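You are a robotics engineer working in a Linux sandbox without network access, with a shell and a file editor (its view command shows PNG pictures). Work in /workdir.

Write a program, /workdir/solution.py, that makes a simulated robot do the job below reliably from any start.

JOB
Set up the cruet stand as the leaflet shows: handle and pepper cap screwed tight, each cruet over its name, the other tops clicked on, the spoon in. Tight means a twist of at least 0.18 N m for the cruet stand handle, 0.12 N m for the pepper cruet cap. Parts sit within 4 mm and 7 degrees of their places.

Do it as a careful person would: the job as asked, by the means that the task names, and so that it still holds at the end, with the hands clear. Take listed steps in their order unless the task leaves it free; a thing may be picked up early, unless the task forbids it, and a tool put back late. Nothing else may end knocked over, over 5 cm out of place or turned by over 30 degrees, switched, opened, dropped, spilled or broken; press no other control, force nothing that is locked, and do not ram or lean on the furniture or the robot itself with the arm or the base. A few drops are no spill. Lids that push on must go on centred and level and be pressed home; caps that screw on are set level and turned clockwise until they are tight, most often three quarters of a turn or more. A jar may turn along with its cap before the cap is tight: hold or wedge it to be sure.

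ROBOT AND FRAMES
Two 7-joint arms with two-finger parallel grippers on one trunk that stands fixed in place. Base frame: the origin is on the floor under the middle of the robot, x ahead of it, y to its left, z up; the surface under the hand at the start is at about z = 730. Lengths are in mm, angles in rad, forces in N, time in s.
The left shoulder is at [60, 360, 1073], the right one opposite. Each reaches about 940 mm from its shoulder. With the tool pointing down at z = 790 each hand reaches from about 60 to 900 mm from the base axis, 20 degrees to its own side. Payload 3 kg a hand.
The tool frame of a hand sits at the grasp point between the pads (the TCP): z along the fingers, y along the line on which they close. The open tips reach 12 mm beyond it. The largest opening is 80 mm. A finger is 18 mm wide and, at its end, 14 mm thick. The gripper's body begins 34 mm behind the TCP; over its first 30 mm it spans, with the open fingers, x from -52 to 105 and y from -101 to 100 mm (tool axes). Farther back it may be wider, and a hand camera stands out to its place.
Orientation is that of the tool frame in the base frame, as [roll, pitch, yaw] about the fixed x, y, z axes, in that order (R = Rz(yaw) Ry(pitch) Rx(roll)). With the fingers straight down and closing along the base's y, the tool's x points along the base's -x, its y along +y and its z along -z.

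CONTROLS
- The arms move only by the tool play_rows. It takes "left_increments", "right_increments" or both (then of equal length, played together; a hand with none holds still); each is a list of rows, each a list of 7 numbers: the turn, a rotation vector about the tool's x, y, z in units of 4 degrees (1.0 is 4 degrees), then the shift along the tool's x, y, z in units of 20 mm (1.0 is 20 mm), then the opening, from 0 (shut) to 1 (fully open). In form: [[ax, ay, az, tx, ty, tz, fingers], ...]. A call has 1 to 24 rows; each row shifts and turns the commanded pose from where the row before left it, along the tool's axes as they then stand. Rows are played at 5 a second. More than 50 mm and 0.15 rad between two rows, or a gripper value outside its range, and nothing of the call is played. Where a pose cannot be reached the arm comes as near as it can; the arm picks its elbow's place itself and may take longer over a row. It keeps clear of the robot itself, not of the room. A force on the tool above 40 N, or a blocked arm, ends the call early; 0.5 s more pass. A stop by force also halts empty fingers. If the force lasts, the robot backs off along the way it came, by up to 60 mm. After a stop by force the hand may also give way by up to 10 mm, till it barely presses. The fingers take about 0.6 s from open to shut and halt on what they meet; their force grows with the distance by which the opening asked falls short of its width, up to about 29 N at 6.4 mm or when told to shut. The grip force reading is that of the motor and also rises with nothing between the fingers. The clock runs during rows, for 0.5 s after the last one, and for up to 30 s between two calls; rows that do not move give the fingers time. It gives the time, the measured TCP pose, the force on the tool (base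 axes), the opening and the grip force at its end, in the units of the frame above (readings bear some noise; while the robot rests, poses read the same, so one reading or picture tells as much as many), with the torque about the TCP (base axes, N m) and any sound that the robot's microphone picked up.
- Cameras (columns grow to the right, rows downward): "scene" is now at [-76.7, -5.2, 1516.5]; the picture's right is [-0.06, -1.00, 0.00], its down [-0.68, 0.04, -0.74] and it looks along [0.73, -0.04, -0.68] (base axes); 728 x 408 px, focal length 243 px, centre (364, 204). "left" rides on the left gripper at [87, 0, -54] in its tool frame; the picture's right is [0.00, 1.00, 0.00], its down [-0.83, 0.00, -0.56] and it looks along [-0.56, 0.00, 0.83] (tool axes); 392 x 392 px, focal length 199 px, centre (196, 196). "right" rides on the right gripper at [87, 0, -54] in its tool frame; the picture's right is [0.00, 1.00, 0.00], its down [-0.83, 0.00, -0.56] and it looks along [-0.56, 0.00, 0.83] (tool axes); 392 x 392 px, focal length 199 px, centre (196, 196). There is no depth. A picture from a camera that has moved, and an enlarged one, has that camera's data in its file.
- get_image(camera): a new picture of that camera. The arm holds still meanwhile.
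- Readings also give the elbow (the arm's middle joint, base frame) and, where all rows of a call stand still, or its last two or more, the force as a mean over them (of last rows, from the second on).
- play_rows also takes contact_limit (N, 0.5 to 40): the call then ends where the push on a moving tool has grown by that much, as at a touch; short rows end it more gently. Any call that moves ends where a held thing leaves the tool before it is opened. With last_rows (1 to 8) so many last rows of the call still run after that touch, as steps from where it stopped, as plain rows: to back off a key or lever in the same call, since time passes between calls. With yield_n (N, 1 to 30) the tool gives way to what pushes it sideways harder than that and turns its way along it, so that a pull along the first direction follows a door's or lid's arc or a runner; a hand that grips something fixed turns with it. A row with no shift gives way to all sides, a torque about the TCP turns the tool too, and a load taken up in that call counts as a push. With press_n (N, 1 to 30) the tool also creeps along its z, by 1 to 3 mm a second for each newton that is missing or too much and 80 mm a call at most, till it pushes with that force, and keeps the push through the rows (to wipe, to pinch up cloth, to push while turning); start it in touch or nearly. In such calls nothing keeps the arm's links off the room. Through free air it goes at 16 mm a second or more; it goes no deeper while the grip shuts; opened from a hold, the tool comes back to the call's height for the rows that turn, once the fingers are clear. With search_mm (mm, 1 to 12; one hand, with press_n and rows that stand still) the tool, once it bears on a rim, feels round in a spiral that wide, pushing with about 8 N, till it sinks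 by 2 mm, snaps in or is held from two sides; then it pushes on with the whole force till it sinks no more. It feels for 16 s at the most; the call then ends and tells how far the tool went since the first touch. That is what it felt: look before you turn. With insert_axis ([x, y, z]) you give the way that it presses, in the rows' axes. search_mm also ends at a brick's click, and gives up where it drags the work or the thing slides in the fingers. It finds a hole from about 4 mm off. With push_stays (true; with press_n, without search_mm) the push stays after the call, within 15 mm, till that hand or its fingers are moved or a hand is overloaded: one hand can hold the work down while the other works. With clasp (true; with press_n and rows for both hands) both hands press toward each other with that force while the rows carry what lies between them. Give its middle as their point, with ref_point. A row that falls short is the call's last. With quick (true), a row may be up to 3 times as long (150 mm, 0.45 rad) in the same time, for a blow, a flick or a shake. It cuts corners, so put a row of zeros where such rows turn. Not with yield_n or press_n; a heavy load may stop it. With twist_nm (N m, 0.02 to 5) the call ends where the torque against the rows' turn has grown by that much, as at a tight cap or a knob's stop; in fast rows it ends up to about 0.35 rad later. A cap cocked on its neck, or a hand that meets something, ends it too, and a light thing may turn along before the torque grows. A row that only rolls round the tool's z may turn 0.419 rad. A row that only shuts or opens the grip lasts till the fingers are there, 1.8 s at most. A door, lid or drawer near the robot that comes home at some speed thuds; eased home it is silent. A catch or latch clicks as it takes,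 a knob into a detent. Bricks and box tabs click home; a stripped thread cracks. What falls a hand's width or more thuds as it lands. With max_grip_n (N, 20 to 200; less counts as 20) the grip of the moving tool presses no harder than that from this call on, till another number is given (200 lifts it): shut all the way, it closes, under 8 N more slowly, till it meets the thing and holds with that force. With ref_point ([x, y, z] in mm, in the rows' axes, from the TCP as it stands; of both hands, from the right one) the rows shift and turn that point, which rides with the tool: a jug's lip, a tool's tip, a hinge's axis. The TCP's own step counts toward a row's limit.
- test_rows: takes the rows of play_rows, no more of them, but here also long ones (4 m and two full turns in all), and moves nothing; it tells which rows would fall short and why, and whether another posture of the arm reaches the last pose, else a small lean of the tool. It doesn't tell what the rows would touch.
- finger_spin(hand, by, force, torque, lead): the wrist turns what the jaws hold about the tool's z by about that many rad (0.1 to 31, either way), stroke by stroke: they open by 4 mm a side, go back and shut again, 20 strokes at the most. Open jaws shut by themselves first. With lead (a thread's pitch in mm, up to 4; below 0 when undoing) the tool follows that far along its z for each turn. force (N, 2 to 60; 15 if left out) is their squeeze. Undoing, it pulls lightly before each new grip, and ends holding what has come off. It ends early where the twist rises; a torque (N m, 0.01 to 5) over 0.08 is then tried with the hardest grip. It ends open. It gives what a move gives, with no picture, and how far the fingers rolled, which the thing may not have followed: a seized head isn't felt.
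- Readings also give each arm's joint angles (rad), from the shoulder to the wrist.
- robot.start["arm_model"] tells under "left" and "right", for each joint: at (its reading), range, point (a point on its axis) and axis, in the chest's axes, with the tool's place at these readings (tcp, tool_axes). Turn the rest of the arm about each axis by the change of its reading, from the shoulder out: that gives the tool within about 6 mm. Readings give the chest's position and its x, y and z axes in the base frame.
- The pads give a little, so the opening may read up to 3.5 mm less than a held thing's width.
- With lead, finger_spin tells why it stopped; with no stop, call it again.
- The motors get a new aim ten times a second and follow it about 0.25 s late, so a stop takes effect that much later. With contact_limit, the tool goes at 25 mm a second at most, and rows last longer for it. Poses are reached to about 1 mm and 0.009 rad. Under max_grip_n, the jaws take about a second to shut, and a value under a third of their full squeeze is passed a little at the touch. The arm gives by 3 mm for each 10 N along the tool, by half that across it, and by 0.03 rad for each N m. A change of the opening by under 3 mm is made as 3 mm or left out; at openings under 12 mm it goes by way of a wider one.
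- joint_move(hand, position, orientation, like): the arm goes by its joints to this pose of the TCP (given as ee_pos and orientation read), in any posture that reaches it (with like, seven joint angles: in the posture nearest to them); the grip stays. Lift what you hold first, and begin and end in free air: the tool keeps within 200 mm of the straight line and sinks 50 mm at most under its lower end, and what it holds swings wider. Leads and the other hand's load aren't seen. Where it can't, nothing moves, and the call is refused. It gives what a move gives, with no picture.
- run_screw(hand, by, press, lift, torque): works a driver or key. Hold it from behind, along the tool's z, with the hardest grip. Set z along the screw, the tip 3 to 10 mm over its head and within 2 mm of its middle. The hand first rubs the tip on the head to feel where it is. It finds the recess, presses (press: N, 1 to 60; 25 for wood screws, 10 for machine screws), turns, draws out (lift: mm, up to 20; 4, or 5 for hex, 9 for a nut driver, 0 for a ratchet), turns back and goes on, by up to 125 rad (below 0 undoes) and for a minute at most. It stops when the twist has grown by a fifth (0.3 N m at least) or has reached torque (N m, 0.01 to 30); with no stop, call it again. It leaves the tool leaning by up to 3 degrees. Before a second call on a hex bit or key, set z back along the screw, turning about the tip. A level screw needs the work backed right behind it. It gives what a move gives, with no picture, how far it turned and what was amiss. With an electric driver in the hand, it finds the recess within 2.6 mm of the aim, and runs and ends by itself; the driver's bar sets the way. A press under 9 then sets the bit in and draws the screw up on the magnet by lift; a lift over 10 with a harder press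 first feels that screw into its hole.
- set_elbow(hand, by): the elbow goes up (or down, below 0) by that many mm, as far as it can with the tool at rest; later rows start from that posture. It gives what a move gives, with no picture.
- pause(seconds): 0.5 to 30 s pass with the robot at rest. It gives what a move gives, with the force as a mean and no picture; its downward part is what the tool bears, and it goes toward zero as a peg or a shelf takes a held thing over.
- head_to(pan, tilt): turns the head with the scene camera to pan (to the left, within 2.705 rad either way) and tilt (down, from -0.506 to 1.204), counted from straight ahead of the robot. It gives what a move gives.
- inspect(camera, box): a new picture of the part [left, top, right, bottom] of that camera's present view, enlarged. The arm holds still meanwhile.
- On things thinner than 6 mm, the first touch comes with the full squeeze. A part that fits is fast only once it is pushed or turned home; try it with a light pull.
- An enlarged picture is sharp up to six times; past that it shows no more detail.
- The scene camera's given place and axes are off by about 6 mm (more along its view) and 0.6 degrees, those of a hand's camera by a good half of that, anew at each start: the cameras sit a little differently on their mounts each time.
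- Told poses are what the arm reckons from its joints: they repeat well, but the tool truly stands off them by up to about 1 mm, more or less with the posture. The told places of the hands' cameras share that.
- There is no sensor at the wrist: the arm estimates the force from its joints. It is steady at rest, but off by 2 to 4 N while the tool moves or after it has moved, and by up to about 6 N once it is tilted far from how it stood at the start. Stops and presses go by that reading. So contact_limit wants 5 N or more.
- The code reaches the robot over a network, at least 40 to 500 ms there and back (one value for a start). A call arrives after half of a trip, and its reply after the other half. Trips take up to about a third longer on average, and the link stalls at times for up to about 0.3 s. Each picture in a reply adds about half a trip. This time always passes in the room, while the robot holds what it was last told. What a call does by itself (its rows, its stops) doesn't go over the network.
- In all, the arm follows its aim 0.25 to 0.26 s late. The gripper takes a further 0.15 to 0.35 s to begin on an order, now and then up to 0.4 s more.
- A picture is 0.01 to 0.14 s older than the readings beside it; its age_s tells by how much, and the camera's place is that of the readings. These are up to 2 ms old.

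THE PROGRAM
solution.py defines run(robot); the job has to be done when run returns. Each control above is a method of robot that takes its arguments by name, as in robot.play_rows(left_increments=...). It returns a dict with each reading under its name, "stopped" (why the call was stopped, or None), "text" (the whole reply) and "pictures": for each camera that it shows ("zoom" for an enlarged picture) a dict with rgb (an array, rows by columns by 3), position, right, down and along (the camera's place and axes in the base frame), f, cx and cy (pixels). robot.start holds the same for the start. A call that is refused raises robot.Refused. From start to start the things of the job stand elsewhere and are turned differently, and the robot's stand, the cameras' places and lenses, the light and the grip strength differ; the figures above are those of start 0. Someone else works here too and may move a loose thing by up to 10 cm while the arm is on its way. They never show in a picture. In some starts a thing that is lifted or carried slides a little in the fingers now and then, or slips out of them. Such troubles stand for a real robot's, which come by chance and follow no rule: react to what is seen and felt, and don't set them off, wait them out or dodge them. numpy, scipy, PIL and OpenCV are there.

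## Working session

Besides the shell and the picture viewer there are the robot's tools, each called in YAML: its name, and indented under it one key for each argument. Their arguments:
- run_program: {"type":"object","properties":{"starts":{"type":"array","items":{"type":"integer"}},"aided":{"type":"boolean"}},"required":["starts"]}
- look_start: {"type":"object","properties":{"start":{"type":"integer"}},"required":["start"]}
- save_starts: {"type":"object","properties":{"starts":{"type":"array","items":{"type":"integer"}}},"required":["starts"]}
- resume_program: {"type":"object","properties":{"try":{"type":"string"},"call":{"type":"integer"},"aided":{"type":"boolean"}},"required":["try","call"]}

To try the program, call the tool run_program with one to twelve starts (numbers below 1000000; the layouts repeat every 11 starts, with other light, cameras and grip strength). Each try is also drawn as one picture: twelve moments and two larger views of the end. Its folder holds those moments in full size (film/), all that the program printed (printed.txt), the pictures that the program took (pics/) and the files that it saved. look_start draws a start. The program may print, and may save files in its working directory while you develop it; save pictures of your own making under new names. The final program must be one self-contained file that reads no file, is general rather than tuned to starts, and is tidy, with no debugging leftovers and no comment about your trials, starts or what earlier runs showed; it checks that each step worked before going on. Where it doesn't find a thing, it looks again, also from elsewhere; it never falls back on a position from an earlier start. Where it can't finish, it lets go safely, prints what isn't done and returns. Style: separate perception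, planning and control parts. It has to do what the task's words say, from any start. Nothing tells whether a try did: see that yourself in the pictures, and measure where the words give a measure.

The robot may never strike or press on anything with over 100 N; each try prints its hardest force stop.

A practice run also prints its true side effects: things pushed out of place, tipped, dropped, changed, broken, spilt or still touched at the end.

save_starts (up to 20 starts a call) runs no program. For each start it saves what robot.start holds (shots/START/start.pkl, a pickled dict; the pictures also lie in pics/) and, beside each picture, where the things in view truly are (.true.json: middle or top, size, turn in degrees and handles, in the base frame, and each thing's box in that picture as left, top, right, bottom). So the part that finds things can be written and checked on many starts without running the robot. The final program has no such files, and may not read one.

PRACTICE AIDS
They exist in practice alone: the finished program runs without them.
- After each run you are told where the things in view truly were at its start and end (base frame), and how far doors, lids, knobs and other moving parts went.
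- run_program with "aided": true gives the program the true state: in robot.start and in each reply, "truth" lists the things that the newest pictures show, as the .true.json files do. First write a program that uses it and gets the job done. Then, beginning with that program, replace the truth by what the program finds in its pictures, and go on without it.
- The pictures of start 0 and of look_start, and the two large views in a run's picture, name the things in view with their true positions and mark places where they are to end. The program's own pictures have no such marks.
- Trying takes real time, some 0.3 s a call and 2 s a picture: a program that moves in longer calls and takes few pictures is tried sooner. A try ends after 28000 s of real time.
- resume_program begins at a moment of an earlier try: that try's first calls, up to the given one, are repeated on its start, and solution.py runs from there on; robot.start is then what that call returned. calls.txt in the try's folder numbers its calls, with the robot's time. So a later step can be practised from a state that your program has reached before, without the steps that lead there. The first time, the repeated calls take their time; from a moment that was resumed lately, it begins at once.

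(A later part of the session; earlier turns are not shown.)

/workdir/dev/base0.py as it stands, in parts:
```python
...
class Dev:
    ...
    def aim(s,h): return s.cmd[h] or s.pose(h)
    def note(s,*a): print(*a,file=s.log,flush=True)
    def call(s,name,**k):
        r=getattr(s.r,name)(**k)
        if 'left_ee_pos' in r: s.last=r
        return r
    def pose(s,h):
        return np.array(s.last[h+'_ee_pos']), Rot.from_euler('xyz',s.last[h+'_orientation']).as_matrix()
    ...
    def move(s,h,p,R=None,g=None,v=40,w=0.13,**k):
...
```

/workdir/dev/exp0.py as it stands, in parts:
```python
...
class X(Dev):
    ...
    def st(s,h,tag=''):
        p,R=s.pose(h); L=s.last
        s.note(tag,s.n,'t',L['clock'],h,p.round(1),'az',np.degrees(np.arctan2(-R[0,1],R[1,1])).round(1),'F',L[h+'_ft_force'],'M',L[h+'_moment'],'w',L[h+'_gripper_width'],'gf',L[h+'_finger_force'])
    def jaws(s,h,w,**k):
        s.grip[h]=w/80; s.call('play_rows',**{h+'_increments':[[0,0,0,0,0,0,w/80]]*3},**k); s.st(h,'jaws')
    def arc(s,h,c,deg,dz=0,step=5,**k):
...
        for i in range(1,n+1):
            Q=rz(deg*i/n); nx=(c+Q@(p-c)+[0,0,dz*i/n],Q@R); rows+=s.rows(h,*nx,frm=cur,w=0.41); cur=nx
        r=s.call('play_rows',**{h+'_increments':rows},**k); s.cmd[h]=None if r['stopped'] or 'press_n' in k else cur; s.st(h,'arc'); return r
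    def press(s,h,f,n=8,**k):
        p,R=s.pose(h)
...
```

```bash
cd /workdir; ls; ls dev tmp runs; cat dev/base0.py; cat dev/kin0.py; cat dev/exp0.py; cat tmp/run.py
```

```text
dev
mont.py
pics
runs
shots
solution.py
start0
tmp
dev:
base0.py
exp0.py
kin0.py
meas.py

runs:
002_start1
003_start0
004_start0
004_start1
004_start10
004_start2
004_start3
004_start4
004_start5
004_start6
004_start7
004_start8
004_start9
005_start0
006_start0
007_start0
008_start0
009_start0
010_start0

tmp:
a.png
b.png
cal.py
cal0.npy
k.py
m.py
run.py
import json, pickle
import numpy as np
from scipy.spatial.transform import Rotation as Rot
CAM_P = np.array([87., 0, -54]); 
CAM_R = np.array([[0,1,0],[-0.827,0,-0.5622],[-0.5622,0,0.827]]).T
def unit(v):
    v=np.asarray(v,float); return v/np.linalg.norm(v)
def proj(p, X):
    d = np.asarray(X,float)-p["position"]
    z = d@p["along"]
    return np.stack([p["cx"]+p["f"]*(d@p["right"])/z, p["cy"]+p["f"]*(d@p["down"])/z],-1)
def tool(az, tilt, roll=0):
    """fingers lean by tilt from straight down toward azimuth az (deg); camera on the low/near side"""
    return (Rot.from_euler('z',az,degrees=True)*Rot.from_euler('y',180-tilt,degrees=True)*Rot.from_euler('z',roll,degrees=True)).as_matrix()
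class Dev:
    def __init__(s, robot):
        s.r=robot; s.last=robot.start; s.log=open('log.txt','a'); s.grip={h:(0 if robot.start[h+'_finger_force']>10 else robot.start[h+'_gripper_width']/80) for h in ('left','right')}; s.grip={h:min(1,g) for h,g in s.grip.items()}; s.cmd={'left':None,'right':None}
    def aim(s,h): return s.cmd[h] or s.pose(h)
    def note(s,*a): print(*a,file=s.log,flush=True)
    def call(s,name,**k):
        r=getattr(s.r,name)(**k)
        if 'left_ee_pos' in r: s.last=r
        return r
    def pose(s,h):
        return np.array(s.last[h+'_ee_pos']), Rot.from_euler('xyz',s.last[h+'_orientation']).as_matrix()
    def rows(s,h,p,R,g=None,v=40,w=0.13,frm=None):
        p0,R0=frm or s.aim(h); g=s.grip[h] if g is None else g
        rv=Rot.from_matrix(R0.T@R).as_rotvec()
        n=int(max(1,np.ceil(np.linalg.norm(p-p0)/v),np.ceil(np.linalg.norm(rv)/w)))
        rows=[];Rk=R0
        for k in range(n):
            rows.append([*(rv/n/np.radians(4)),*(Rk.T@(p-p0)/n/20),g]); Rk=Rk@Rot.from_rotvec(rv/n).as_matrix()
        return [[float(x) for x in r] for r in rows]
    def move(s,h,p,R=None,g=None,v=40,w=0.13,**k):
        p=np.asarray(p,float)
        if R is None: R=s.aim(h)[1]
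        rows=s.rows(h,p,R,g,v,w)
        if g is not None: s.grip[h]=g
        for i in range(0,len(rows),24):
            r=s.call('play_rows',**{h+'_increments':rows[i:i+24]},**k)
            if r['stopped']: s.note('stopped',r['stopped']); break
        p1,R1=s.pose(h); s.cmd[h]=None if r['stopped'] or 'press_n' in k or np.linalg.norm(p1-p)>6 else (p,R)
        s.note('move',h,p.round(1),'err',(p1-p).round(1),np.degrees(Rot.from_matrix(R.T@R1).magnitude()).round(2),'F',s.last[h+'_ft_force'],'w',s.last[h+'_gripper_width'])
        return r
    def jmove(s,h,p,R,**k):
        r=s.call('joint_move',hand=h,position=[float(x) for x in p],orientation=[float(x) for x in Rot.from_matrix(R).as_euler('xyz')],**k)
        s.cmd[h]=(np.array(p,float),R); s.note('jmove',h,np.round(p,1),s.last[h+'_joint angles']); return r
    def cam(s,h):
        p,R=s.pose(h); C=R@CAM_R
        return dict(position=p+R@CAM_P,right=C[:,0],down=C[:,1],along=C[:,2],f=s.r.start['pictures'][h]['f'],cx=196,cy=196)
    def zoom(s,h,X,half,name=None):
        c=s.cam(h); u=proj(c,X); r=max(33,c['f']*half/((np.array(X)-c['position'])@c['along']))
        u=np.clip(u,r,392-r)
        pic=s.call('inspect',camera=h,box=[float(u[0]-r),float(u[1]-r),float(u[0]+r),float(u[1]+r)])['pictures']['zoom']
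        if name: pickle.dump(pic,open(name+'.pkl','wb'))
        return pic
    def view(s,h,X,d,R,off=0):
        """camera d from X, X off degrees toward the picture's top"""
        C=R@CAM_R; a=np.radians(off); ray=np.cos(a)*C[:,2]-np.sin(a)*C[:,1]
        return np.array(X)-d*ray-R@CAM_P
class Kin:
    UPPER, FORE, BEND, OFFSET, HAND = 316.0, 384.0, 82.5, 88.0, 207.0
    def __init__(self, start, hand):
        m = start["arm_model"][hand]
        self.shoulder = np.array(start["chest position"]) + np.array(m["point"][0])
        self.sign = np.array([1, 1, 1, 1, 1, 1, 1.]) if hand == "right" else np.array([-1, 1, -1, 1, -1, 1, -1.])
        self.range = np.array(m["range"])
        self.side = -1 if hand == "right" else 1
    def solve(self, p, R, n=72):
        """All postures (N, K, 7) with their comfort (N, K) for N tool poses"""
        p = np.asarray(p, float).reshape(-1, 1, 3); R = np.asarray(R).reshape(-1, 1, 3, 3)
        q7 = np.linspace(*self.range[6], n)[None, :, None] * self.sign[6]
        z = R[..., 2]; u = -np.cos(q7) * R[..., 0] + np.sin(q7) * R[..., 1]
        w = p - self.HAND * z - self.OFFSET * u - self.shoulder
        dot = lambda a, b: (a * b).sum(-1, keepdims=True)
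        l1, l2 = np.hypot(self.UPPER, self.BEND), np.hypot(self.FORE, self.BEND)
        c = (dot(w, w) - l1**2 - l2**2) / (2 * l1 * l2)
        q4 = np.arccos(np.clip(c, -1, 1)) + np.arctan2(self.BEND, self.UPPER) + np.arctan2(self.BEND, self.FORE)
        we = self.UPPER + self.FORE * np.cos(q4) + self.BEND * np.sin(q4)
        wn = self.BEND + self.FORE * np.sin(q4) - self.BEND * np.cos(q4)
        k, km = we * np.cos(q4) + wn * np.sin(q4), wn * np.cos(q4) - we * np.sin(q4)
        A, B = dot(w, z), dot(w, u); c6 = k / np.hypot(A, B)
        ok = ((c < 1) & (c6 < 1))[..., 0]
        Q = []; E = []
        for b6 in (1, -1):
            q6 = np.arctan2(B, A) + b6 * np.arccos(np.clip(c6, -1, 1)); q6 = (q6 + 1.5) % (2*np.pi) - 1.5
            f = np.cos(q6) * z + np.sin(q6) * u; m = (w - k * f) / km
            a4 = np.cross(f, m); e = np.cos(q4) * f - np.sin(q4) * m; a6 = np.cross(u, z)
            q5 = np.arctan2(dot(np.cross(a4, a6), f), dot(a4, a6))
            for b2 in (1, -1):
                q2 = b2 * np.arccos(np.clip(e[..., 2:], -1, 1)); q1 = np.arctan2(b2 * e[..., 1:2], b2 * e[..., :1])
                a2 = np.concatenate([-np.sin(q1), np.cos(q1), 0 * q1], -1)
                q3 = np.arctan2(dot(np.cross(a2, a4), e), dot(a2, a4))
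                Q.append(np.concatenate([q1, q2, q3, q4, q5, q6, q7 + 0 * q1], -1) * self.sign)
                E.append(self.UPPER * e + self.BEND * np.cross(a4, e))
        Q = np.concatenate(Q, 1); E = np.concatenate(E, 1); ok = np.tile(ok, 4)
        margin = np.minimum(Q - self.range[:, 0], self.range[:, 1] - Q)
        margin[..., 3] = np.minimum(margin[..., 3], Q[..., 3] - 0.5)
        margin = np.where(ok, margin.min(-1), -1)
        return Q, margin, E + self.shoulder
    def best(self, p, R):
        Q, m, E = self.solve(p, R)
        cost = -3*np.minimum(m, 0.4) + 0.15*np.abs(Q[..., 0]) + 0.15*np.abs(Q[..., 2]) + 0.05*np.abs(Q[..., 4]) - (E[..., 2]-1073)/1000 + 10*(m < 0.05)
        i = cost.argmin(1); n = np.arange(len(i))
        return Q[n, i], m[n, i]
def go(d,h,p,R):
    K=Kin(d.r.start,h); q,m=K.best(p,R)
    if m[0]<0.05: d.note('UNREACHABLE',h,np.round(p)); return False
    p0,R0=d.pose(h)
    if p0[2]<990: d.move(h,[p0[0]-10,p0[1],990])
    up=np.array([p[0]-10,p[1],max(p[2],990)]); q,m=K.best(up,R)
    d.jmove(h,up,R,like=[float(x) for x in q[0]]); d.move(h,p,R); return True
STD=('clock','left_','right_','chest','head pan','left joints','right joints')
def rz(a): return Rot.from_euler('z',a,degrees=True).as_matrix()
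class X(Dev):
    def call(s,name,**k):
        r=super().call(name,**k); s.n=getattr(s,'n',0)+1
        extra=[l for l in r['text'].split('\n') if not l.startswith(STD) and 'cx and cy' not in l]
        if extra: s.note('   >',s.n,name,' | '.join(extra)[:400])
        return r
    def st(s,h,tag=''):
        p,R=s.pose(h); L=s.last
        s.note(tag,s.n,'t',L['clock'],h,p.round(1),'az',np.degrees(np.arctan2(-R[0,1],R[1,1])).round(1),'F',L[h+'_ft_force'],'M',L[h+'_moment'],'w',L[h+'_gripper_width'],'gf',L[h+'_finger_force'])
    def jaws(s,h,w,**k):
        s.grip[h]=w/80; s.call('play_rows',**{h+'_increments':[[0,0,0,0,0,0,w/80]]*3},**k); s.st(h,'jaws')
    def arc(s,h,c,deg,dz=0,step=5,**k):
        p,R=s.aim(h); n=int(np.ceil(abs(deg)/step)); rows=[]; c=np.array(c,float); cur=(p,R)
        for i in range(1,n+1):
            Q=rz(deg*i/n); nx=(c+Q@(p-c)+[0,0,dz*i/n],Q@R); rows+=s.rows(h,*nx,frm=cur,w=0.41); cur=nx
        r=s.call('play_rows',**{h+'_increments':rows},**k); s.cmd[h]=None if r['stopped'] or 'press_n' in k else cur; s.st(h,'arc'); return r
    def press(s,h,f,n=8,**k):
        p,R=s.pose(h)
        r=s.call('play_rows',**{h+'_increments':[[0,0,0,0,0,0,s.grip[h]]]*n},press_n=f,insert_axis=[float(x) for x in R.T@[0,0,-1]],**k); s.cmd[h]=None; s.st(h,'press'); return r
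    def rel(s,h,dv,**k):
        return s.move(h,s.aim(h)[0]+dv,**k)
    def see(s,h,X,half,name):
        pic=s.zoom(h,X,half); pic['hand']=h; pickle.dump(pic,open(name+'.pkl','wb'))
    def scene(s,X,name,half=90):
        c=s.r.start['pictures'].get('scene') or s.call('get_image',camera='scene')['pictures']['scene']; u=proj(c,X)
        pic=s.call('inspect',camera='scene',box=[float(u[0]-60),float(u[1]-34),float(u[0]+60),float(u[1]+34)])['pictures']['zoom']
S=np.array([741.35,-48.15,741.7]); YAW=-1.26
def seat(i,j): return S+rz(YAW)@[28.28*i,28.28*j,14]
def run(robot):
    d=X(robot); h='right'; C=np.array([740.3,-50.3,741.7])
    p,R=d.pose(h); d.move(h,p-R[:,2]*50)
    d.move(h,d.aim(h)[0]+[0,0,80])
    R=tool(83,0); go(d,h,C+[0,0,215],R); d.move(h,C+[0,0,177],v=10)
    for k in range(4):
        d.jaws(h,0); d.press(h,10,n=4)
        stop=False
        for i in range(6):
            r=d.arc(h,d.aim(h)[0],-30,step=6,press_n=10,twist_nm=0.25)
            if r['stopped']: stop=True; break
        d.call('pause',seconds=1); d.st(h,'rest')
        d.call('get_image',camera='scene'); d.note([ (t['name'],t['centre'],t['yaw']) for t in d.call('get_image',camera='right')['truth'] if 'stand' in t['name']])
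        d.jaws(h,30); d.st(h,'open')
        if stop: break
        p,R=d.pose(h); d.move(h,C+[0,0,205]); d.arc(h,C,180,step=20); d.move(h,C+[0,0,176],v=10)
```

```bash
cd /workdir; cat dev/meas.py; cat tmp/cal.py; cat mont.py; cat runs/010_start0/calls.txt | tail -30
```

```text
import sys; sys.path.insert(0,'/workdir/dev')
from base0 import *
import cv2
def load(run,name): return pickle.load(open(f'/workdir/runs/{run}/{name}.pkl','rb'))
def rect(pic,o,ex,ey,xr,yr,sc,grid=10,label=''):
    """plane through o, ex to the right, ey up; ranges in mm; sc px per mm"""
    xs=np.arange(xr[0],xr[1],1/sc); ys=np.arange(yr[1],yr[0],-1/sc)
    P=np.asarray(o,float)+xs[None,:,None]*np.asarray(ex,float)+ys[:,None,None]*np.asarray(ey,float)
    uv=(proj(pic,P)-0.5).astype(np.float32)
    im=cv2.remap(np.ascontiguousarray(pic['rgb'][...,::-1]),uv[...,0],uv[...,1],cv2.INTER_CUBIC)
    im=(255*(im/255.)**0.75).astype(np.uint8)
    ov=im.copy()
    if grid:
      for x in range(int(np.ceil(xr[0]/grid))*grid,int(xr[1])+1,grid):
        u=int(round((x-xr[0])*sc)); cv2.line(ov,(u,0),(u,im.shape[0]),(255,255,0),1)
      for y in range(int(np.ceil(yr[0]/grid))*grid,int(yr[1])+1,grid):
        v=int(round((yr[1]-y)*sc)); cv2.line(ov,(0,v),(im.shape[1],v),(255,255,0),1)
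      im=cv2.addWeighted(im,0.7,ov,0.3,0)
      g2=grid*(2 if grid*sc<30 else 1)
      for x in range(int(np.ceil(xr[0]/g2))*g2,int(xr[1])+1,g2): cv2.putText(im,str(x),(int((x-xr[0])*sc)+1,im.shape[0]-3),0,0.35,(0,0,255),1)
      for y in range(int(np.ceil(yr[0]/g2))*g2,int(yr[1])+1,g2): cv2.putText(im,str(y),(1,int((yr[1]-y)*sc)-2),0,0.35,(0,0,255),1)
    cv2.putText(im,label,(30,14),0,0.5,(0,255,255),1)
    return im
def facing(pic,o):
    v=np.asarray(o,float)-pic['position']; return unit(np.cross(v,[0,0,1]))
def sheet(ims,out,width=1900):
    rows=[];cur=[];w=0
    for i in ims:
        if w+i.shape[1]>width and cur: rows.append(cur);cur=[];w=0
        cur.append(i);w+=i.shape[1]+4
    rows.append(cur)
    H=sum(max(i.shape[0] for i in r)+4 for r in rows); W=max(sum(i.shape[1]+4 for i in r) for r in rows)
    M=np.zeros((H,W,3),np.uint8);y=0
    for r in rows:
        x=0
        for i in r: M[y:y+i.shape[0],x:x+i.shape[1]]=i; x+=i.shape[1]+4
        y+=max(i.shape[0] for i in r)+4
    cv2.imwrite(out,M)
def fixed(p,c):
    C=np.stack([p['right'],p['down'],p['along']],1); C=Rot.from_matrix(C).as_matrix(); C2=C@Rot.from_rotvec(np.radians(c[3:6])).as_matrix()
    return dict(p,position=p['position']+C@c[:3],right=C2[:,0],down=C2[:,1],along=C2[:,2])
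def back(p,uv,z):
    r=p['along']+((uv[:,:1]-p['cx'])*p['right']+(uv[:,1:]-p['cy'])*p['down'])/p['f']
    return p['position']+r*((z-p['position'][2])/r[:,2:])
def loadc(run,n,h=None):
    p=load(run,n); x=np.load('/workdir/tmp/cal0.npy'); h=h or p['hand']; return fixed(p,x[:6] if h=='left' else x[6:12])
import sys; sys.path.insert(0,'/workdir/dev')
from meas import *
from scipy.optimize import least_squares
from scipy.ndimage import map_coordinates, gaussian_filter
np.set_printoptions(precision=2,suppress=True,linewidth=200)
R='007_start0'
def fixed(p,c):
    C=np.stack([p['right'],p['down'],p['along']],1); C=Rot.from_matrix(C).as_matrix(); C2=C@Rot.from_rotvec(np.radians(c[3:6])).as_matrix()
    return dict(p,position=p['position']+C@c[:3],right=C2[:,0],down=C2[:,1],along=C2[:,2])
def back(p,uv,z):
    r=p['along']+((uv[:,:1]-p['cx'])*p['right']+(uv[:,1:]-p['cy'])*p['down'])/p['f']
    return p['position']+r*((z-p['position'][2])/r[:,2:])
def discs(p):
    hsv=cv2.cvtColor(p['rgb'],cv2.COLOR_RGB2HSV).astype(int); h,s,v=hsv.transpose(2,0,1)
    ms={0:(h>15)&(h<35)&(s>150)&(v>110),1:(v<60)&(s<90),2:((h<8)|(h>165))&(s>140)&(v>50)}
    out=[]
    g=gaussian_filter(p['rgb'][...,2].astype(float),0.7)
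    for k,m in ms.items():
        m=cv2.morphologyEx(m.astype(np.uint8),cv2.MORPH_OPEN,np.ones((3,3)))
        m=cv2.morphologyEx(m,cv2.MORPH_CLOSE,np.ones((9,9)))
        cs,_=cv2.findContours(m,cv2.RETR_EXTERNAL,cv2.CHAIN_APPROX_NONE)
        exp=np.array([741,-47,756])+np.array([[28,28,0],[28,-28,0],[-28,-28,0]])[k]
        cs=[c[:,0].astype(float) for c in cs if len(c)>100]
        cs=[c for c in cs if np.linalg.norm(back(p,c,756).mean(0)-exp)<16]
        if not cs: continue
        c=max(cs,key=len); t=np.roll(c,-4,0)-np.roll(c,4,0); n=np.stack([-t[:,1],t[:,0]],1); n/=np.linalg.norm(n,axis=1,keepdims=True)+1e-9
        c,n=c[::4],n[::4]; ok=(c.min(1)>6)&(c.max(1)<385); c,n=c[ok],n[ok]
        s_=np.arange(-5,5.01,0.25); P=c[:,None]+s_[None,:,None]*n[:,None]
        prof=map_coordinates(g,[P[...,1],P[...,0]],order=1); gr=np.abs(np.gradient(prof,axis=1))**2
        off=(gr*s_).sum(1)/gr.sum(1); out.append((k,c+off[:,None]*n+0.5))
    return out
pics=[(hi,load(R,f'cal_{h}_{i}')) for hi,h in enumerate(['left','right']) for i in range(12)]
obs=[discs(p) for _,p in pics]
def res(x,split=False):
    r=[]; c,s=np.cos(np.radians(x[15])),np.sin(np.radians(x[15])); M=np.array([[c,-s],[s,c]])
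    for (hi,p),ob in zip(pics,obs):
        q=fixed(p,x[6*hi:6*hi+6]); rr=[]
        for k,uv in ob:
            cen=x[12:14]+M@(x[16]*np.array([[1,1],[1,-1],[-1,-1]])[k]); P=back(q,uv,x[14])[:,:2]-cen
            e=np.linalg.norm(P,axis=1)-x[17]; rr.append((e,P/np.linalg.norm(P,axis=1,keepdims=True)))
        r.append((np.concatenate([a for a,_ in rr]),np.concatenate([b for _,b in rr])))
    return r if split else np.concatenate([a for a,_ in r])
x0=np.r_[np.zeros(12),741,-47,756,-1,28,17.5]
s=least_squares(res,x0,loss='soft_l1',f_scale=0.3); s=least_squares(res,s.x,loss='cauchy',f_scale=0.4)
print(s.x)
for (hi,p),(e,n) in zip(pics,res(s.x,True)):
    ok=np.abs(e)<2; t=np.linalg.lstsq(n[ok],e[ok],rcond=None)[0]; print(hi,t,np.median(np.abs(e-n@t)).round(2),np.round(p['q'],1))
np.save('tmp/cal0.npy',s.x)
#!/usr/bin/env python3
"""mont.py out cols scale files...  (rotate hand pictures with env ROT=1)"""
import sys, os, cv2, numpy as np
out, cols, sc = sys.argv[1], int(sys.argv[2]), float(sys.argv[3])
ims=[]
for f in sys.argv[4:]:
    im=cv2.imread(f)
    if os.environ.get('ROT') and im.shape[0]==im.shape[1]: im=im[::-1,::-1].copy()
    im=cv2.resize(im,None,fx=sc,fy=sc,interpolation=cv2.INTER_CUBIC if sc>1 else cv2.INTER_AREA)
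    p=f.split('/')
    lab=os.path.basename(f)[:-4] if not os.environ.get('LONG') else '/'.join(p[-3:])[:-4].replace('/pics','')
    cv2.putText(im,lab,(3,12),0,0.42,(0,0,0),3); cv2.putText(im,lab,(3,12),0,0.42,(0,255,255),1)
    ims.append(im)
h=max(i.shape[0] for i in ims); w=max(i.shape[1] for i in ims)
rows=(len(ims)+cols-1)//cols
M=np.zeros((rows*h,cols*w,3),np.uint8)
for k,i in enumerate(ims):
    r,c=divmod(k,cols); M[r*h:r*h+i.shape[0],c*w:c*w+i.shape[1]]=i
cv2.imwrite(out,M)
73 127.7 s play_rows
74 129.3 s play_rows
75 131.0 s play_rows
76 132.8 s play_rows
77 134.5 s play_rows
78 136.3 s play_rows
79 138.1 s play_rows
80 139.8 s play_rows
81 141.6 s pause
82 141.9 s get_image
83 142.4 s get_image
84 144.8 s play_rows
85 145.8 s play_rows
86 148.3 s play_rows
87 149.7 s play_rows
88 151.5 s play_rows
89 153.1 s play_rows
90 155.2 s play_rows
91 157.0 s play_rows
92 159.2 s play_rows
93 161.1 s play_rows
94 162.8 s play_rows
95 164.7 s play_rows
96 166.4 s pause
97 166.6 s get_image
98 167.0 s get_image
99 169.3 s play_rows
100 170.3 s play_rows
101 172.8 s play_rows
102 174.2 s play_rows
```

```bash
cd /workdir; ls runs/010_start0 runs/010_start0/pics runs/010_start0/film; tail -30 runs/010_start0/log.txt | cut -c1-260; cat runs/010_start0/printed.txt | head -30
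```

```text
runs/010_start0:
calls.txt
film
film.png
log.txt
pics
printed.txt
solution.py

runs/010_start0/film:
00_0s.png
01_19s.png
02_30s.png
03_46s.png
04_59s.png
05_81s.png
06_92s.png
07_107s.png
08_118s.png
09_140s.png
10_150s.png
11_174s.png

runs/010_start0/pics:
068_scene.json
068_scene.png
069_right.json
069_right.png
086_scene.json
086_scene.png
087_right.json
087_right.png
104_scene.json
104_scene.png
105_right.json
105_right.png
121_scene.json
121_scene.png
122_right.json
122_right.png
arc 41 t 134.5 right [740.  -49.6 917.5] az -6.9 F [-3.2, -0.2, 9.6] M [0.0, 0.07, 0.05] w 7.6 gf 28.7
arc 42 t 136.3 right [740.2 -49.2 917.4] az -36.9 F [-1.9, -1.4, 9.4] M [0.21, 0.01, 0.08] w 7.6 gf 28.4
arc 43 t 138.1 right [740.5 -49.  917.3] az -66.9 F [-3.1, 0.3, 9.3] M [0.03, -0.16, 0.04] w 7.6 gf 29.5
arc 44 t 139.8 right [740.9 -48.9 917.1] az -96.9 F [1.3, 0.7, 9.4] M [0.06, -0.09, -0.01] w 7.6 gf 29.1
rest 45 t 141.6 right [740.9 -48.9 917.1] az -96.9 F [1.3, 0.6, 9.0] M [0.08, -0.08, -0.01] w 7.6 gf 28.8
   > 46 get_image taken
   > 47 get_image taken
[('cruet stand base', [740.0, -49.0, 782.0], -91.0), ('cruet stand handle', [740.0, -49.0, 867.0], -97.0), ('cruet stand leaflet', [1077.0, -16.0, 863.0], -105.0)]
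jaws 48 t 144.8 right [740.9 -48.8 917. ] az -96.9 F [-0.1, -0.5, -0.8] M [0.11, -0.07, -0.01] w 30.4 gf 0.0
open 48 t 144.8 right [740.9 -48.8 917. ] az -96.9 F [-0.1, -0.5, -0.8] M [0.11, -0.07, -0.01] w 30.4 gf 0.0
move right [740.3 -50.3 946.7] err [-0.6 -2.  -7.3] 0.53 F [0.6, 0.1, 0.3] w 30.4
arc 50 t 148.3 right [741.1 -48.5 940.5] az 83.0 F [0.2, -0.1, 0.3] M [0.14, -0.03, 0.01] w 30.4 gf 0.2
move right [740.3 -50.3 917.7] err [0.2 0.5 0.6] 0.26 F [-0.5, -0.5, 0.0] w 30.4
jaws 52 t 151.5 right [740.7 -49.8 918.2] az 82.8 F [1.3, -0.5, -0.3] M [0.06, 0.01, 0.0] w 7.6 gf 29.2
press 53 t 153.1 right [740.8 -49.7 918.2] az 82.8 F [-4.1, -3.2, 11.0] M [0.05, 0.03, 0.01] w 7.6 gf 28.8
arc 54 t 155.2 right [740.9 -49.7 918. ] az 52.9 F [-1.7, -1.4, 10.9] M [0.06, -0.01, 0.04] w 7.6 gf 28.8
arc 55 t 157.0 right [741.  -49.8 917.9] az 22.7 F [-1.2, -3.4, 10.5] M [0.08, 0.1, -0.11] w 7.6 gf 28.7
arc 56 t 159.2 right [741.  -50.  917.8] az -7.0 F [-0.6, -1.7, 9.6] M [0.12, -0.12, 0.05] w 7.6 gf 29.1
arc 57 t 161.1 right [740.9 -50.1 917.7] az -37.3 F [-0.7, -1.7, 10.8] M [-0.07, 0.01, -0.07] w 7.6 gf 29.2
arc 58 t 162.8 right [740.8 -50.1 917.5] az -67.1 F [-2.1, -1.4, 8.0] M [0.12, -0.05, -0.05] w 7.6 gf 29.0
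arc 59 t 164.7 right [740.7 -50.1 917.3] az -97.0 F [-1.3, -2.2, 9.9] M [0.13, 0.05, -0.02] w 7.6 gf 28.8
rest 60 t 166.4 right [740.7 -50.  917.3] az -97.0 F [-1.0, -2.2, 9.5] M [0.17, 0.02, -0.01] w 7.6 gf 28.9
   > 61 get_image taken
   > 62 get_image taken
[('cruet stand base', [740.0, -49.0, 782.0], -91.0), ('cruet stand handle', [740.0, -49.0, 866.0], 83.0), ('cruet stand leaflet', [1077.0, -16.0, 863.0], -105.0)]
jaws 63 t 169.3 right [740.7 -50.  917.3] az -97.0 F [-0.8, -1.0, 0.0] M [0.22, 0.04, -0.03] w 30.4 gf 0.0
open 63 t 169.3 right [740.7 -50.  917.3] az -97.0 F [-0.8, -1.0, 0.0] M [0.22, 0.04, -0.03] w 30.4 gf 0.0
move right [740.3 -50.3 946.7] err [-0.1 -0.3 -6.3] 0.46 F [1.4, 0.3, 0.0] w 30.4
arc 65 t 172.8 right [740.3 -50.  940.2] az 83.4 F [0.0, -2.0, -0.1] M [0.25, 0.06, -0.07] w 30.4 gf 0.0
move right [740.3 -50.3 917.7] err [0.4 0.5 0.2] 0.45 F [0.2, -1.7, -0.5] w 30.4
```

View /workdir/start0/pics/000_scene.png

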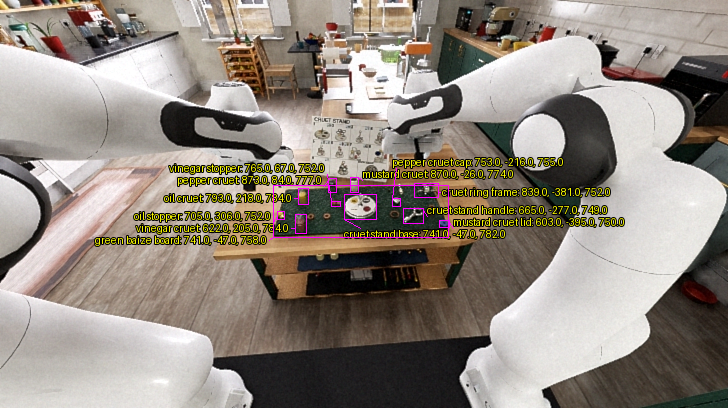

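```bash
cd /workdir; cat > tmp/run.py <<'E'
def tr(d,h='right',keys=('stand base','handle')):
    d.note([ (t['name'],t['centre'],t['yaw']) for t in d.call('get_image',camera=h)['truth'] if any(k in t['name'] for k in keys)])
def run(robot):
    d=X(robot); h='right'; C=np.array([740.3,-50.3,741.7])
    for k in range(3):
        d.jaws(h,0); d.press(h,10,n=4)
        stop=False
        for i in range(6):
            r=d.arc(h,d.aim(h)[0],-30,step=6,press_n=10,twist_nm=0.25)
            if r['stopped']: stop=True; break
        d.call('pause',seconds=1); d.st(h,'rest'); tr(d)
        if stop:
            for i in range(3):
                r=d.arc(h,d.aim(h)[0],-6,step=2,press_n=10,twist_nm=0.25)
                d.call('pause',seconds=1); d.st(h,'rest'); tr(d)
        d.jaws(h,30); d.st(h,'open')
        if stop: break
        p,R=d.pose(h); d.move(h,C+[0,0,205]); d.arc(h,C,180,step=20); d.move(h,C+[0,0,176],v=10)
    t=d.call('get_image',camera='right')['truth']; d.note(t)
E
cat dev/base0.py dev/kin0.py dev/exp0.py tmp/run.py > solution.py
```

```text
(no output)
```

resume_program:
  try: "010_start0"
  call: 102
  aided: true

```text
start 0: the program ran to its end; ended at 226 s after 34 calls; force stops 0; side effects: none; picture: runs/011_start0/film.png
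truly, at the start (base frame, mm): cruet stand base middle [741.0, -47.0, 782.0], turned -91.0 degrees; cruet ring frame middle [839.0, -381.0, 752.0], turned 88.0 degrees; oil cruet middle [793.0, 218.0, 784.0], turned -1.0 degrees; vinegar cruet middle [622.0, 205.0, 784.0], turned -77.0 degrees; pepper cruet middle [873.0, 84.0, 777.0], turned 131.0 degrees; mustard cruet middle [870.0, -26.0, 774.0], turned 7.0 degrees; mustard spoon middle [851.0, -253.0, 751.0], turned -92.0 degrees; cruet stand handle middle [665.0, -277.0, 749.0], turned 36.0 degrees; oil stopper middle [705.0, 306.0, 752.0], turned 164.0 degrees; vinegar stopper middle [765.0, 67.0, 752.0], turned -2.0 degrees; pepper cruet cap middle [753.0, -216.0, 755.0], turned 173.0 degrees; mustard cruet lid middle [603.0, -395.0, 750.0], turned -141.0 degrees; green baize board middle [741.0, -47.0, 758.0], turned -91.0 degrees
truly, at the end (base frame, mm): cruet stand base middle [741.0, -48.0, 782.0], turned -93.0 degrees; cruet ring frame middle [742.0, -48.0, 797.0], turned 87.0 degrees; oil cruet middle [793.0, 218.0, 784.0], turned -1.0 degrees; vinegar cruet middle [623.0, 206.0, 784.0], turned -77.0 degrees; pepper cruet middle [873.0, 84.0, 777.0], turned 131.0 degrees; mustard cruet middle [871.0, -26.0, 774.0], turned 7.0 degrees; mustard spoon middle [851.0, -253.0, 751.0], turned -92.0 degrees; cruet stand handle middle [741.0, -48.0, 866.0], turned 127.0 degrees; oil stopper middle [705.0, 306.0, 752.0], turned 164.0 degrees; vinegar stopper middle [765.0, 67.0, 752.0], turned -2.0 degrees; pepper cruet cap middle [754.0, -215.0, 755.0], turned 173.0 degrees; mustard cruet lid middle [604.0, -395.0, 750.0], turned -141.0 degrees; green baize board middle [741.0, -47.0, 758.0], turned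 -91.0 degrees; cruet stand leaflet middle [1077.0, -16.0, 863.0], turned -105.0 degrees
```

```bash
cd /workdir; cat runs/011_start0/log.txt | cut -c1-330
```

```text
jaws 1 t 176.7 right [740.6 -50.5 919. ] az 82.8 F [-0.7, -0.3, 0.6] M [0.12, -0.11, 0.04] w 7.2 gf 28.7
press 2 t 178.3 right [740.7 -50.4 919. ] az 82.9 F [-4.3, -2.1, 10.3] M [0.11, -0.03, 0.03] w 7.2 gf 28.9
arc 3 t 180.1 right [740.6 -50.2 918.9] az 52.8 F [-3.5, -2.9, 10.2] M [0.12, -0.01, 0.05] w 7.2 gf 29.0
arc 4 t 181.9 right [740.6 -50.  918.8] az 23.1 F [-4.9, -3.7, 7.8] M [0.33, 0.0, 0.05] w 7.6 gf 29.4
arc 5 t 183.7 right [740.6 -49.8 918.6] az -6.9 F [-2.3, 0.3, 10.3] M [-0.05, -0.02, -0.02] w 7.6 gf 29.1
arc 6 t 186.1 right [741.  -49.7 918.3] az -37.0 F [-3.2, -1.0, 9.7] M [0.2, 0.01, 0.05] w 7.6 gf 29.6
arc 7 t 188.2 right [741.1 -49.5 918.1] az -67.0 F [1.2, -1.9, 10.7] M [0.2, 0.08, 0.04] w 7.6 gf 29.4
arc 8 t 190.0 right [741.2 -49.5 918. ] az -96.7 F [0.8, 0.5, 9.2] M [0.03, 0.04, -0.03] w 7.6 gf 28.8
rest 9 t 191.8 right [741.2 -49.5 918. ] az -96.7 F [1.2, 0.6, 9.0] M [0.01, 0.06, -0.01] w 7.6 gf 29.5
   > 10 get_image taken
[('cruet stand base', [741.0, -49.0, 782.0], -91.0), ('cruet stand handle', [741.0, -49.0, 866.0], -96.0)]
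jaws 11 t 194.4 right [741.2 -49.5 918. ] az -96.7 F [0.4, 0.0, 0.4] M [0.03, 0.06, -0.02] w 29.6 gf 0.1
open 11 t 194.4 right [741.2 -49.5 918. ] az -96.7 F [0.4, 0.0, 0.4] M [0.03, 0.06, -0.02] w 29.6 gf 0.1
move right [740.3 -50.3 946.7] err [-1.2 -0.8 -6.9] 0.48 F [-0.5, -0.2, -1.3] w 29.6
arc 13 t 197.9 right [742.2 -49.7 940.2] az 83.5 F [0.2, -1.1, -0.7] M [0.13, 0.05, 0.03] w 29.6 gf 0.1
move right [740.3 -50.3 917.7] err [ 0.7 -0.2  0.6] 0.23 F [-1.3, 0.0, -0.5] w 29.6
jaws 15 t 201.1 right [740.8 -50.3 918.2] az 83.0 F [-1.5, -0.2, -0.4] M [0.13, -0.02, 0.15] w 7.6 gf 29.6
press 16 t 202.6 right [740.9 -50.3 918.2] az 83.0 F [-5.7, -2.5, 10.5] M [0.12, 0.03, 0.15] w 7.6 gf 29.0
arc 17 t 204.5 right [740.9 -50.2 918. ] az 53.0 F [-2.9, -3.9, 9.9] M [0.39, 0.2, 0.06] w 7.6 gf 29.4
arc 18 t 206.2 right [741.  -50.1 917.9] az 23.0 F [-3.4, 0.5, 10.5] M [0.05, 0.14, 0.01] w 7.6 gf 28.9
arc 19 t 208.1 right [741.2 -50.1 917.6] az -6.8 F [-2.6, 0.5, 8.1] M [0.06, 0.09, 0.09] w 7.6 gf 28.8
arc 20 t 209.8 right [741.3 -50.  917.5] az -36.6 F [-0.8, -0.6, 9.9] M [0.14, 0.03, 0.04] w 7.6 gf 29.1
   > 21 play_rows stopped in row 3 (right hand): the torque grew by the amount asked; the commanded pose is now the measured one
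arc 21 t 211.2 right [741.3 -50.  917.4] az -45.0 F [0.3, 0.7, 1.0] M [0.06, 0.07, 0.06] w 7.6 gf 28.9
rest 22 t 212.9 right [741.3 -50.  917.4] az -45.0 F [0.2, 0.3, 0.3] M [0.07, 0.07, 0.06] w 7.6 gf 29.3
   > 23 get_image taken
[('cruet stand base', [741.0, -49.0, 782.0], -91.0), ('cruet stand handle', [741.0, -49.0, 866.0], 134.0)]
   > 24 play_rows stopped in row 3 (right hand): the torque grew by the amount asked; the commanded pose is now the measured one
arc 24 t 215.0 right [741.6 -49.7 917.3] az -49.0 F [1.4, 0.2, -0.3] M [0.22, 0.05, 0.21] w 7.6 gf 28.6
rest 25 t 216.7 right [741.6 -49.8 917.3] az -49.1 F [1.2, 0.0, -0.1] M [0.23, 0.06, 0.18] w 7.6 gf 29.4
   > 26 get_image taken
[('cruet stand base', [741.0, -49.0, 782.0], -92.0), ('cruet stand handle', [741.0, -49.0, 866.0], 132.0)]
   > 27 play_rows stopped in row 3 (right hand): the torque grew by the amount asked; the commanded pose is now the measured one
arc 27 t 218.5 right [741.6 -49.7 917.2] az -52.1 F [-0.8, 0.1, 0.2] M [0.12, -0.02, 0.2] w 7.6 gf 29.1
rest 28 t 220.3 right [741.6 -49.7 917.2] az -52.1 F [-0.2, -0.5, -0.5] M [0.14, -0.02, 0.16] w 7.6 gf 28.9
   > 29 get_image taken
[('cruet stand base', [741.0, -49.0, 782.0], -92.0), ('cruet stand handle', [741.0, -49.0, 866.0], 130.0)]
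   > 30 play_rows stopped in row 3 (right hand): the torque grew by the amount asked; the commanded pose is now the measured one
arc 30 t 222.0 right [741.8 -48.8 917. ] az -54.8 F [-1.4, -1.1, -0.2] M [0.25, -0.11, 0.22] w 7.6 gf 29.0
rest 31 t 223.8 right [741.8 -48.8 917. ] az -54.8 F [-1.1, -1.2, -0.7] M [0.28, -0.13, 0.17] w 7.6 gf 29.0
   > 32 get_image taken
[('cruet stand base', [741.0, -48.0, 782.0], -93.0), ('cruet stand handle', [741.0, -48.0, 866.0], 127.0)]
jaws 33 t 225.9 right [741.8 -48.8 916.9] az -55.1 F [-0.8, -0.9, -1.1] M [0.25, -0.15, -0.02] w 29.6 gf 0.0
open 33 t 225.9 right [741.8 -48.8 916.9] az -55.1 F [-0.8, -0.9, -1.1] M [0.25, -0.15, -0.02] w 29.6 gf 0.0
   > 34 get_image taken
[{'name': 'cruet stand base', 'centre': [741.0, -48.0, 782.0], 'size': [148.0, 148.0, 80.0], 'yaw': -93.0, 'tilt': 0, 'foot_top_z': [742.0, 822.0]}, {'name': 'cruet ring frame', 'centre': [742.0, -48.0, 797.0], 'size': [104.0, 104.0, 21.0], 'yaw': 87.0, 'tilt': 0, 'foot_top_z': [787.0, 808.0]}, {'name': 'oil cruet', 'centre': [7
```

```bash
cd /workdir; grep -n "" runs/011_start0/calls.txt | sed -n 118,128p; grep -h "handle'" runs/009_start0/log.txt runs/010_start0/log.txt | cut -c1-250 | head; grep -E "^(arc|press|jaws|rest)" runs/009_start0/log.txt | cut -c1-200 | tail -22
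cat > tmp/run.py <<'E'
def tr(d,h='right',keys=('stand base','handle')):
    d.note([ (t['name'],t['centre'],t['yaw']) for t in d.call('get_image',camera=h)['truth'] if any(k in t['name'] for k in keys)])
def run(robot):
    d=X(robot); h='right'; C=np.array([740.3,-50.3,741.7])
    d.press(h,25,n=4,push_stays=True)
    for i in range(14):
        r=d.arc(h,d.pose(h)[0],-3,step=1,press_n=25,push_stays=True)
        d.call('pause',seconds=1); d.st(h,'rest'); tr(d)
    d.jaws(h,30); d.st(h,'open'); tr(d)
E
cat dev/base0.py dev/kin0.py dev/exp0.py tmp/run.py > solution.py
```

```text
118:118 202.6 s play_rows
119:119 204.5 s play_rows
120:120 206.2 s play_rows
121:121 208.1 s play_rows
122:122 209.8 s play_rows
123:123 211.2 s play_rows
124:124 212.9 s pause
125:125 213.2 s get_image
126:126 215.0 s play_rows
127:127 216.7 s pause
128:128 217.0 s get_image
[('cruet stand base', [740.0, -50.0, 782.0], -91.0), ('cruet stand handle', [740.0, -49.0, 868.0], -97.0), ('cruet stand leaflet', [1077.0, -16.0, 863.0], -105.0)]
[('cruet stand base', [741.0, -49.0, 782.0], -91.0), ('cruet stand handle', [741.0, -49.0, 867.0], 83.0), ('cruet stand leaflet', [1077.0, -16.0, 863.0], -105.0)]
[('cruet stand base', [740.0, -49.0, 782.0], -91.0), ('cruet stand handle', [740.0, -49.0, 867.0], -97.0), ('cruet stand leaflet', [1077.0, -16.0, 863.0], -105.0)]
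[('cruet stand base', [740.0, -49.0, 782.0], -91.0), ('cruet stand handle', [740.0, -49.0, 866.0], 83.0), ('cruet stand leaflet', [1077.0, -16.0, 863.0], -105.0)]
jaws 3 t 4.4 right [ 652.  -220.2 1046.9] az 0.0 F [-0.1, -1.1, 0.0] M [0.03, 0.05, -0.01] w 34.0 gf 0.0
jaws 7 t 11.2 right [ 838.9 -381.7  766.3] az -2.3 F [-0.8, -1.2, -0.5] M [0.1, -0.03, 0.05] w 20.8 gf 29.0
press 12 t 21.1 right [742.2 -47.9 811.6] az -1.2 F [-3.0, -1.3, 6.6] M [0.1, 0.04, 0.11] w 20.8 gf 28.7
jaws 13 t 23.7 right [742.2 -47.9 811.6] az -1.2 F [-0.9, -0.3, 1.5] M [0.18, -0.07, 0.12] w 33.6 gf 0.0
jaws 15 t 26.3 right [741.3 -48.2 888.1] az -1.2 F [-0.1, -1.5, -0.8] M [0.36, 0.07, 0.03] w 29.6 gf 0.1
jaws 20 t 37.4 right [ 662.8 -274.5  757.9] az -52.8 F [1.1, -0.9, 0.1] M [-0.06, 0.18, 0.11] w 9.6 gf 29.0
press 29 t 54.7 right [736.8 -56.1 863.5] az 60.0 F [-1.7, 0.0, 5.9] M [-0.04, 0.07, -0.07] w 9.6 gf 29.6
arc 31 t 57.1 right [733.9 -52.9 863.2] az 29.9 F [3.4, 0.3, 3.4] M [0.05, 0.05, -0.01] w 9.2 gf 29.3
arc 32 t 59.0 right [732.1 -49.5 863.2] az -0.1 F [-2.3, -0.9, 4.9] M [0.27, -0.08, -0.16] w 8.8 gf 29.1
arc 33 t 60.6 right [731.6 -46.9 863. ] az -16.6 F [-1.4, -2.7, 4.9] M [0.4, -0.2, -0.06] w 8.8 gf 29.0
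jaws 35 t 63.6 right [731.6 -47.  862.9] az -16.7 F [-0.2, -0.8, -0.1] M [0.36, -0.22, -0.02] w 30.0 gf 0.1
```

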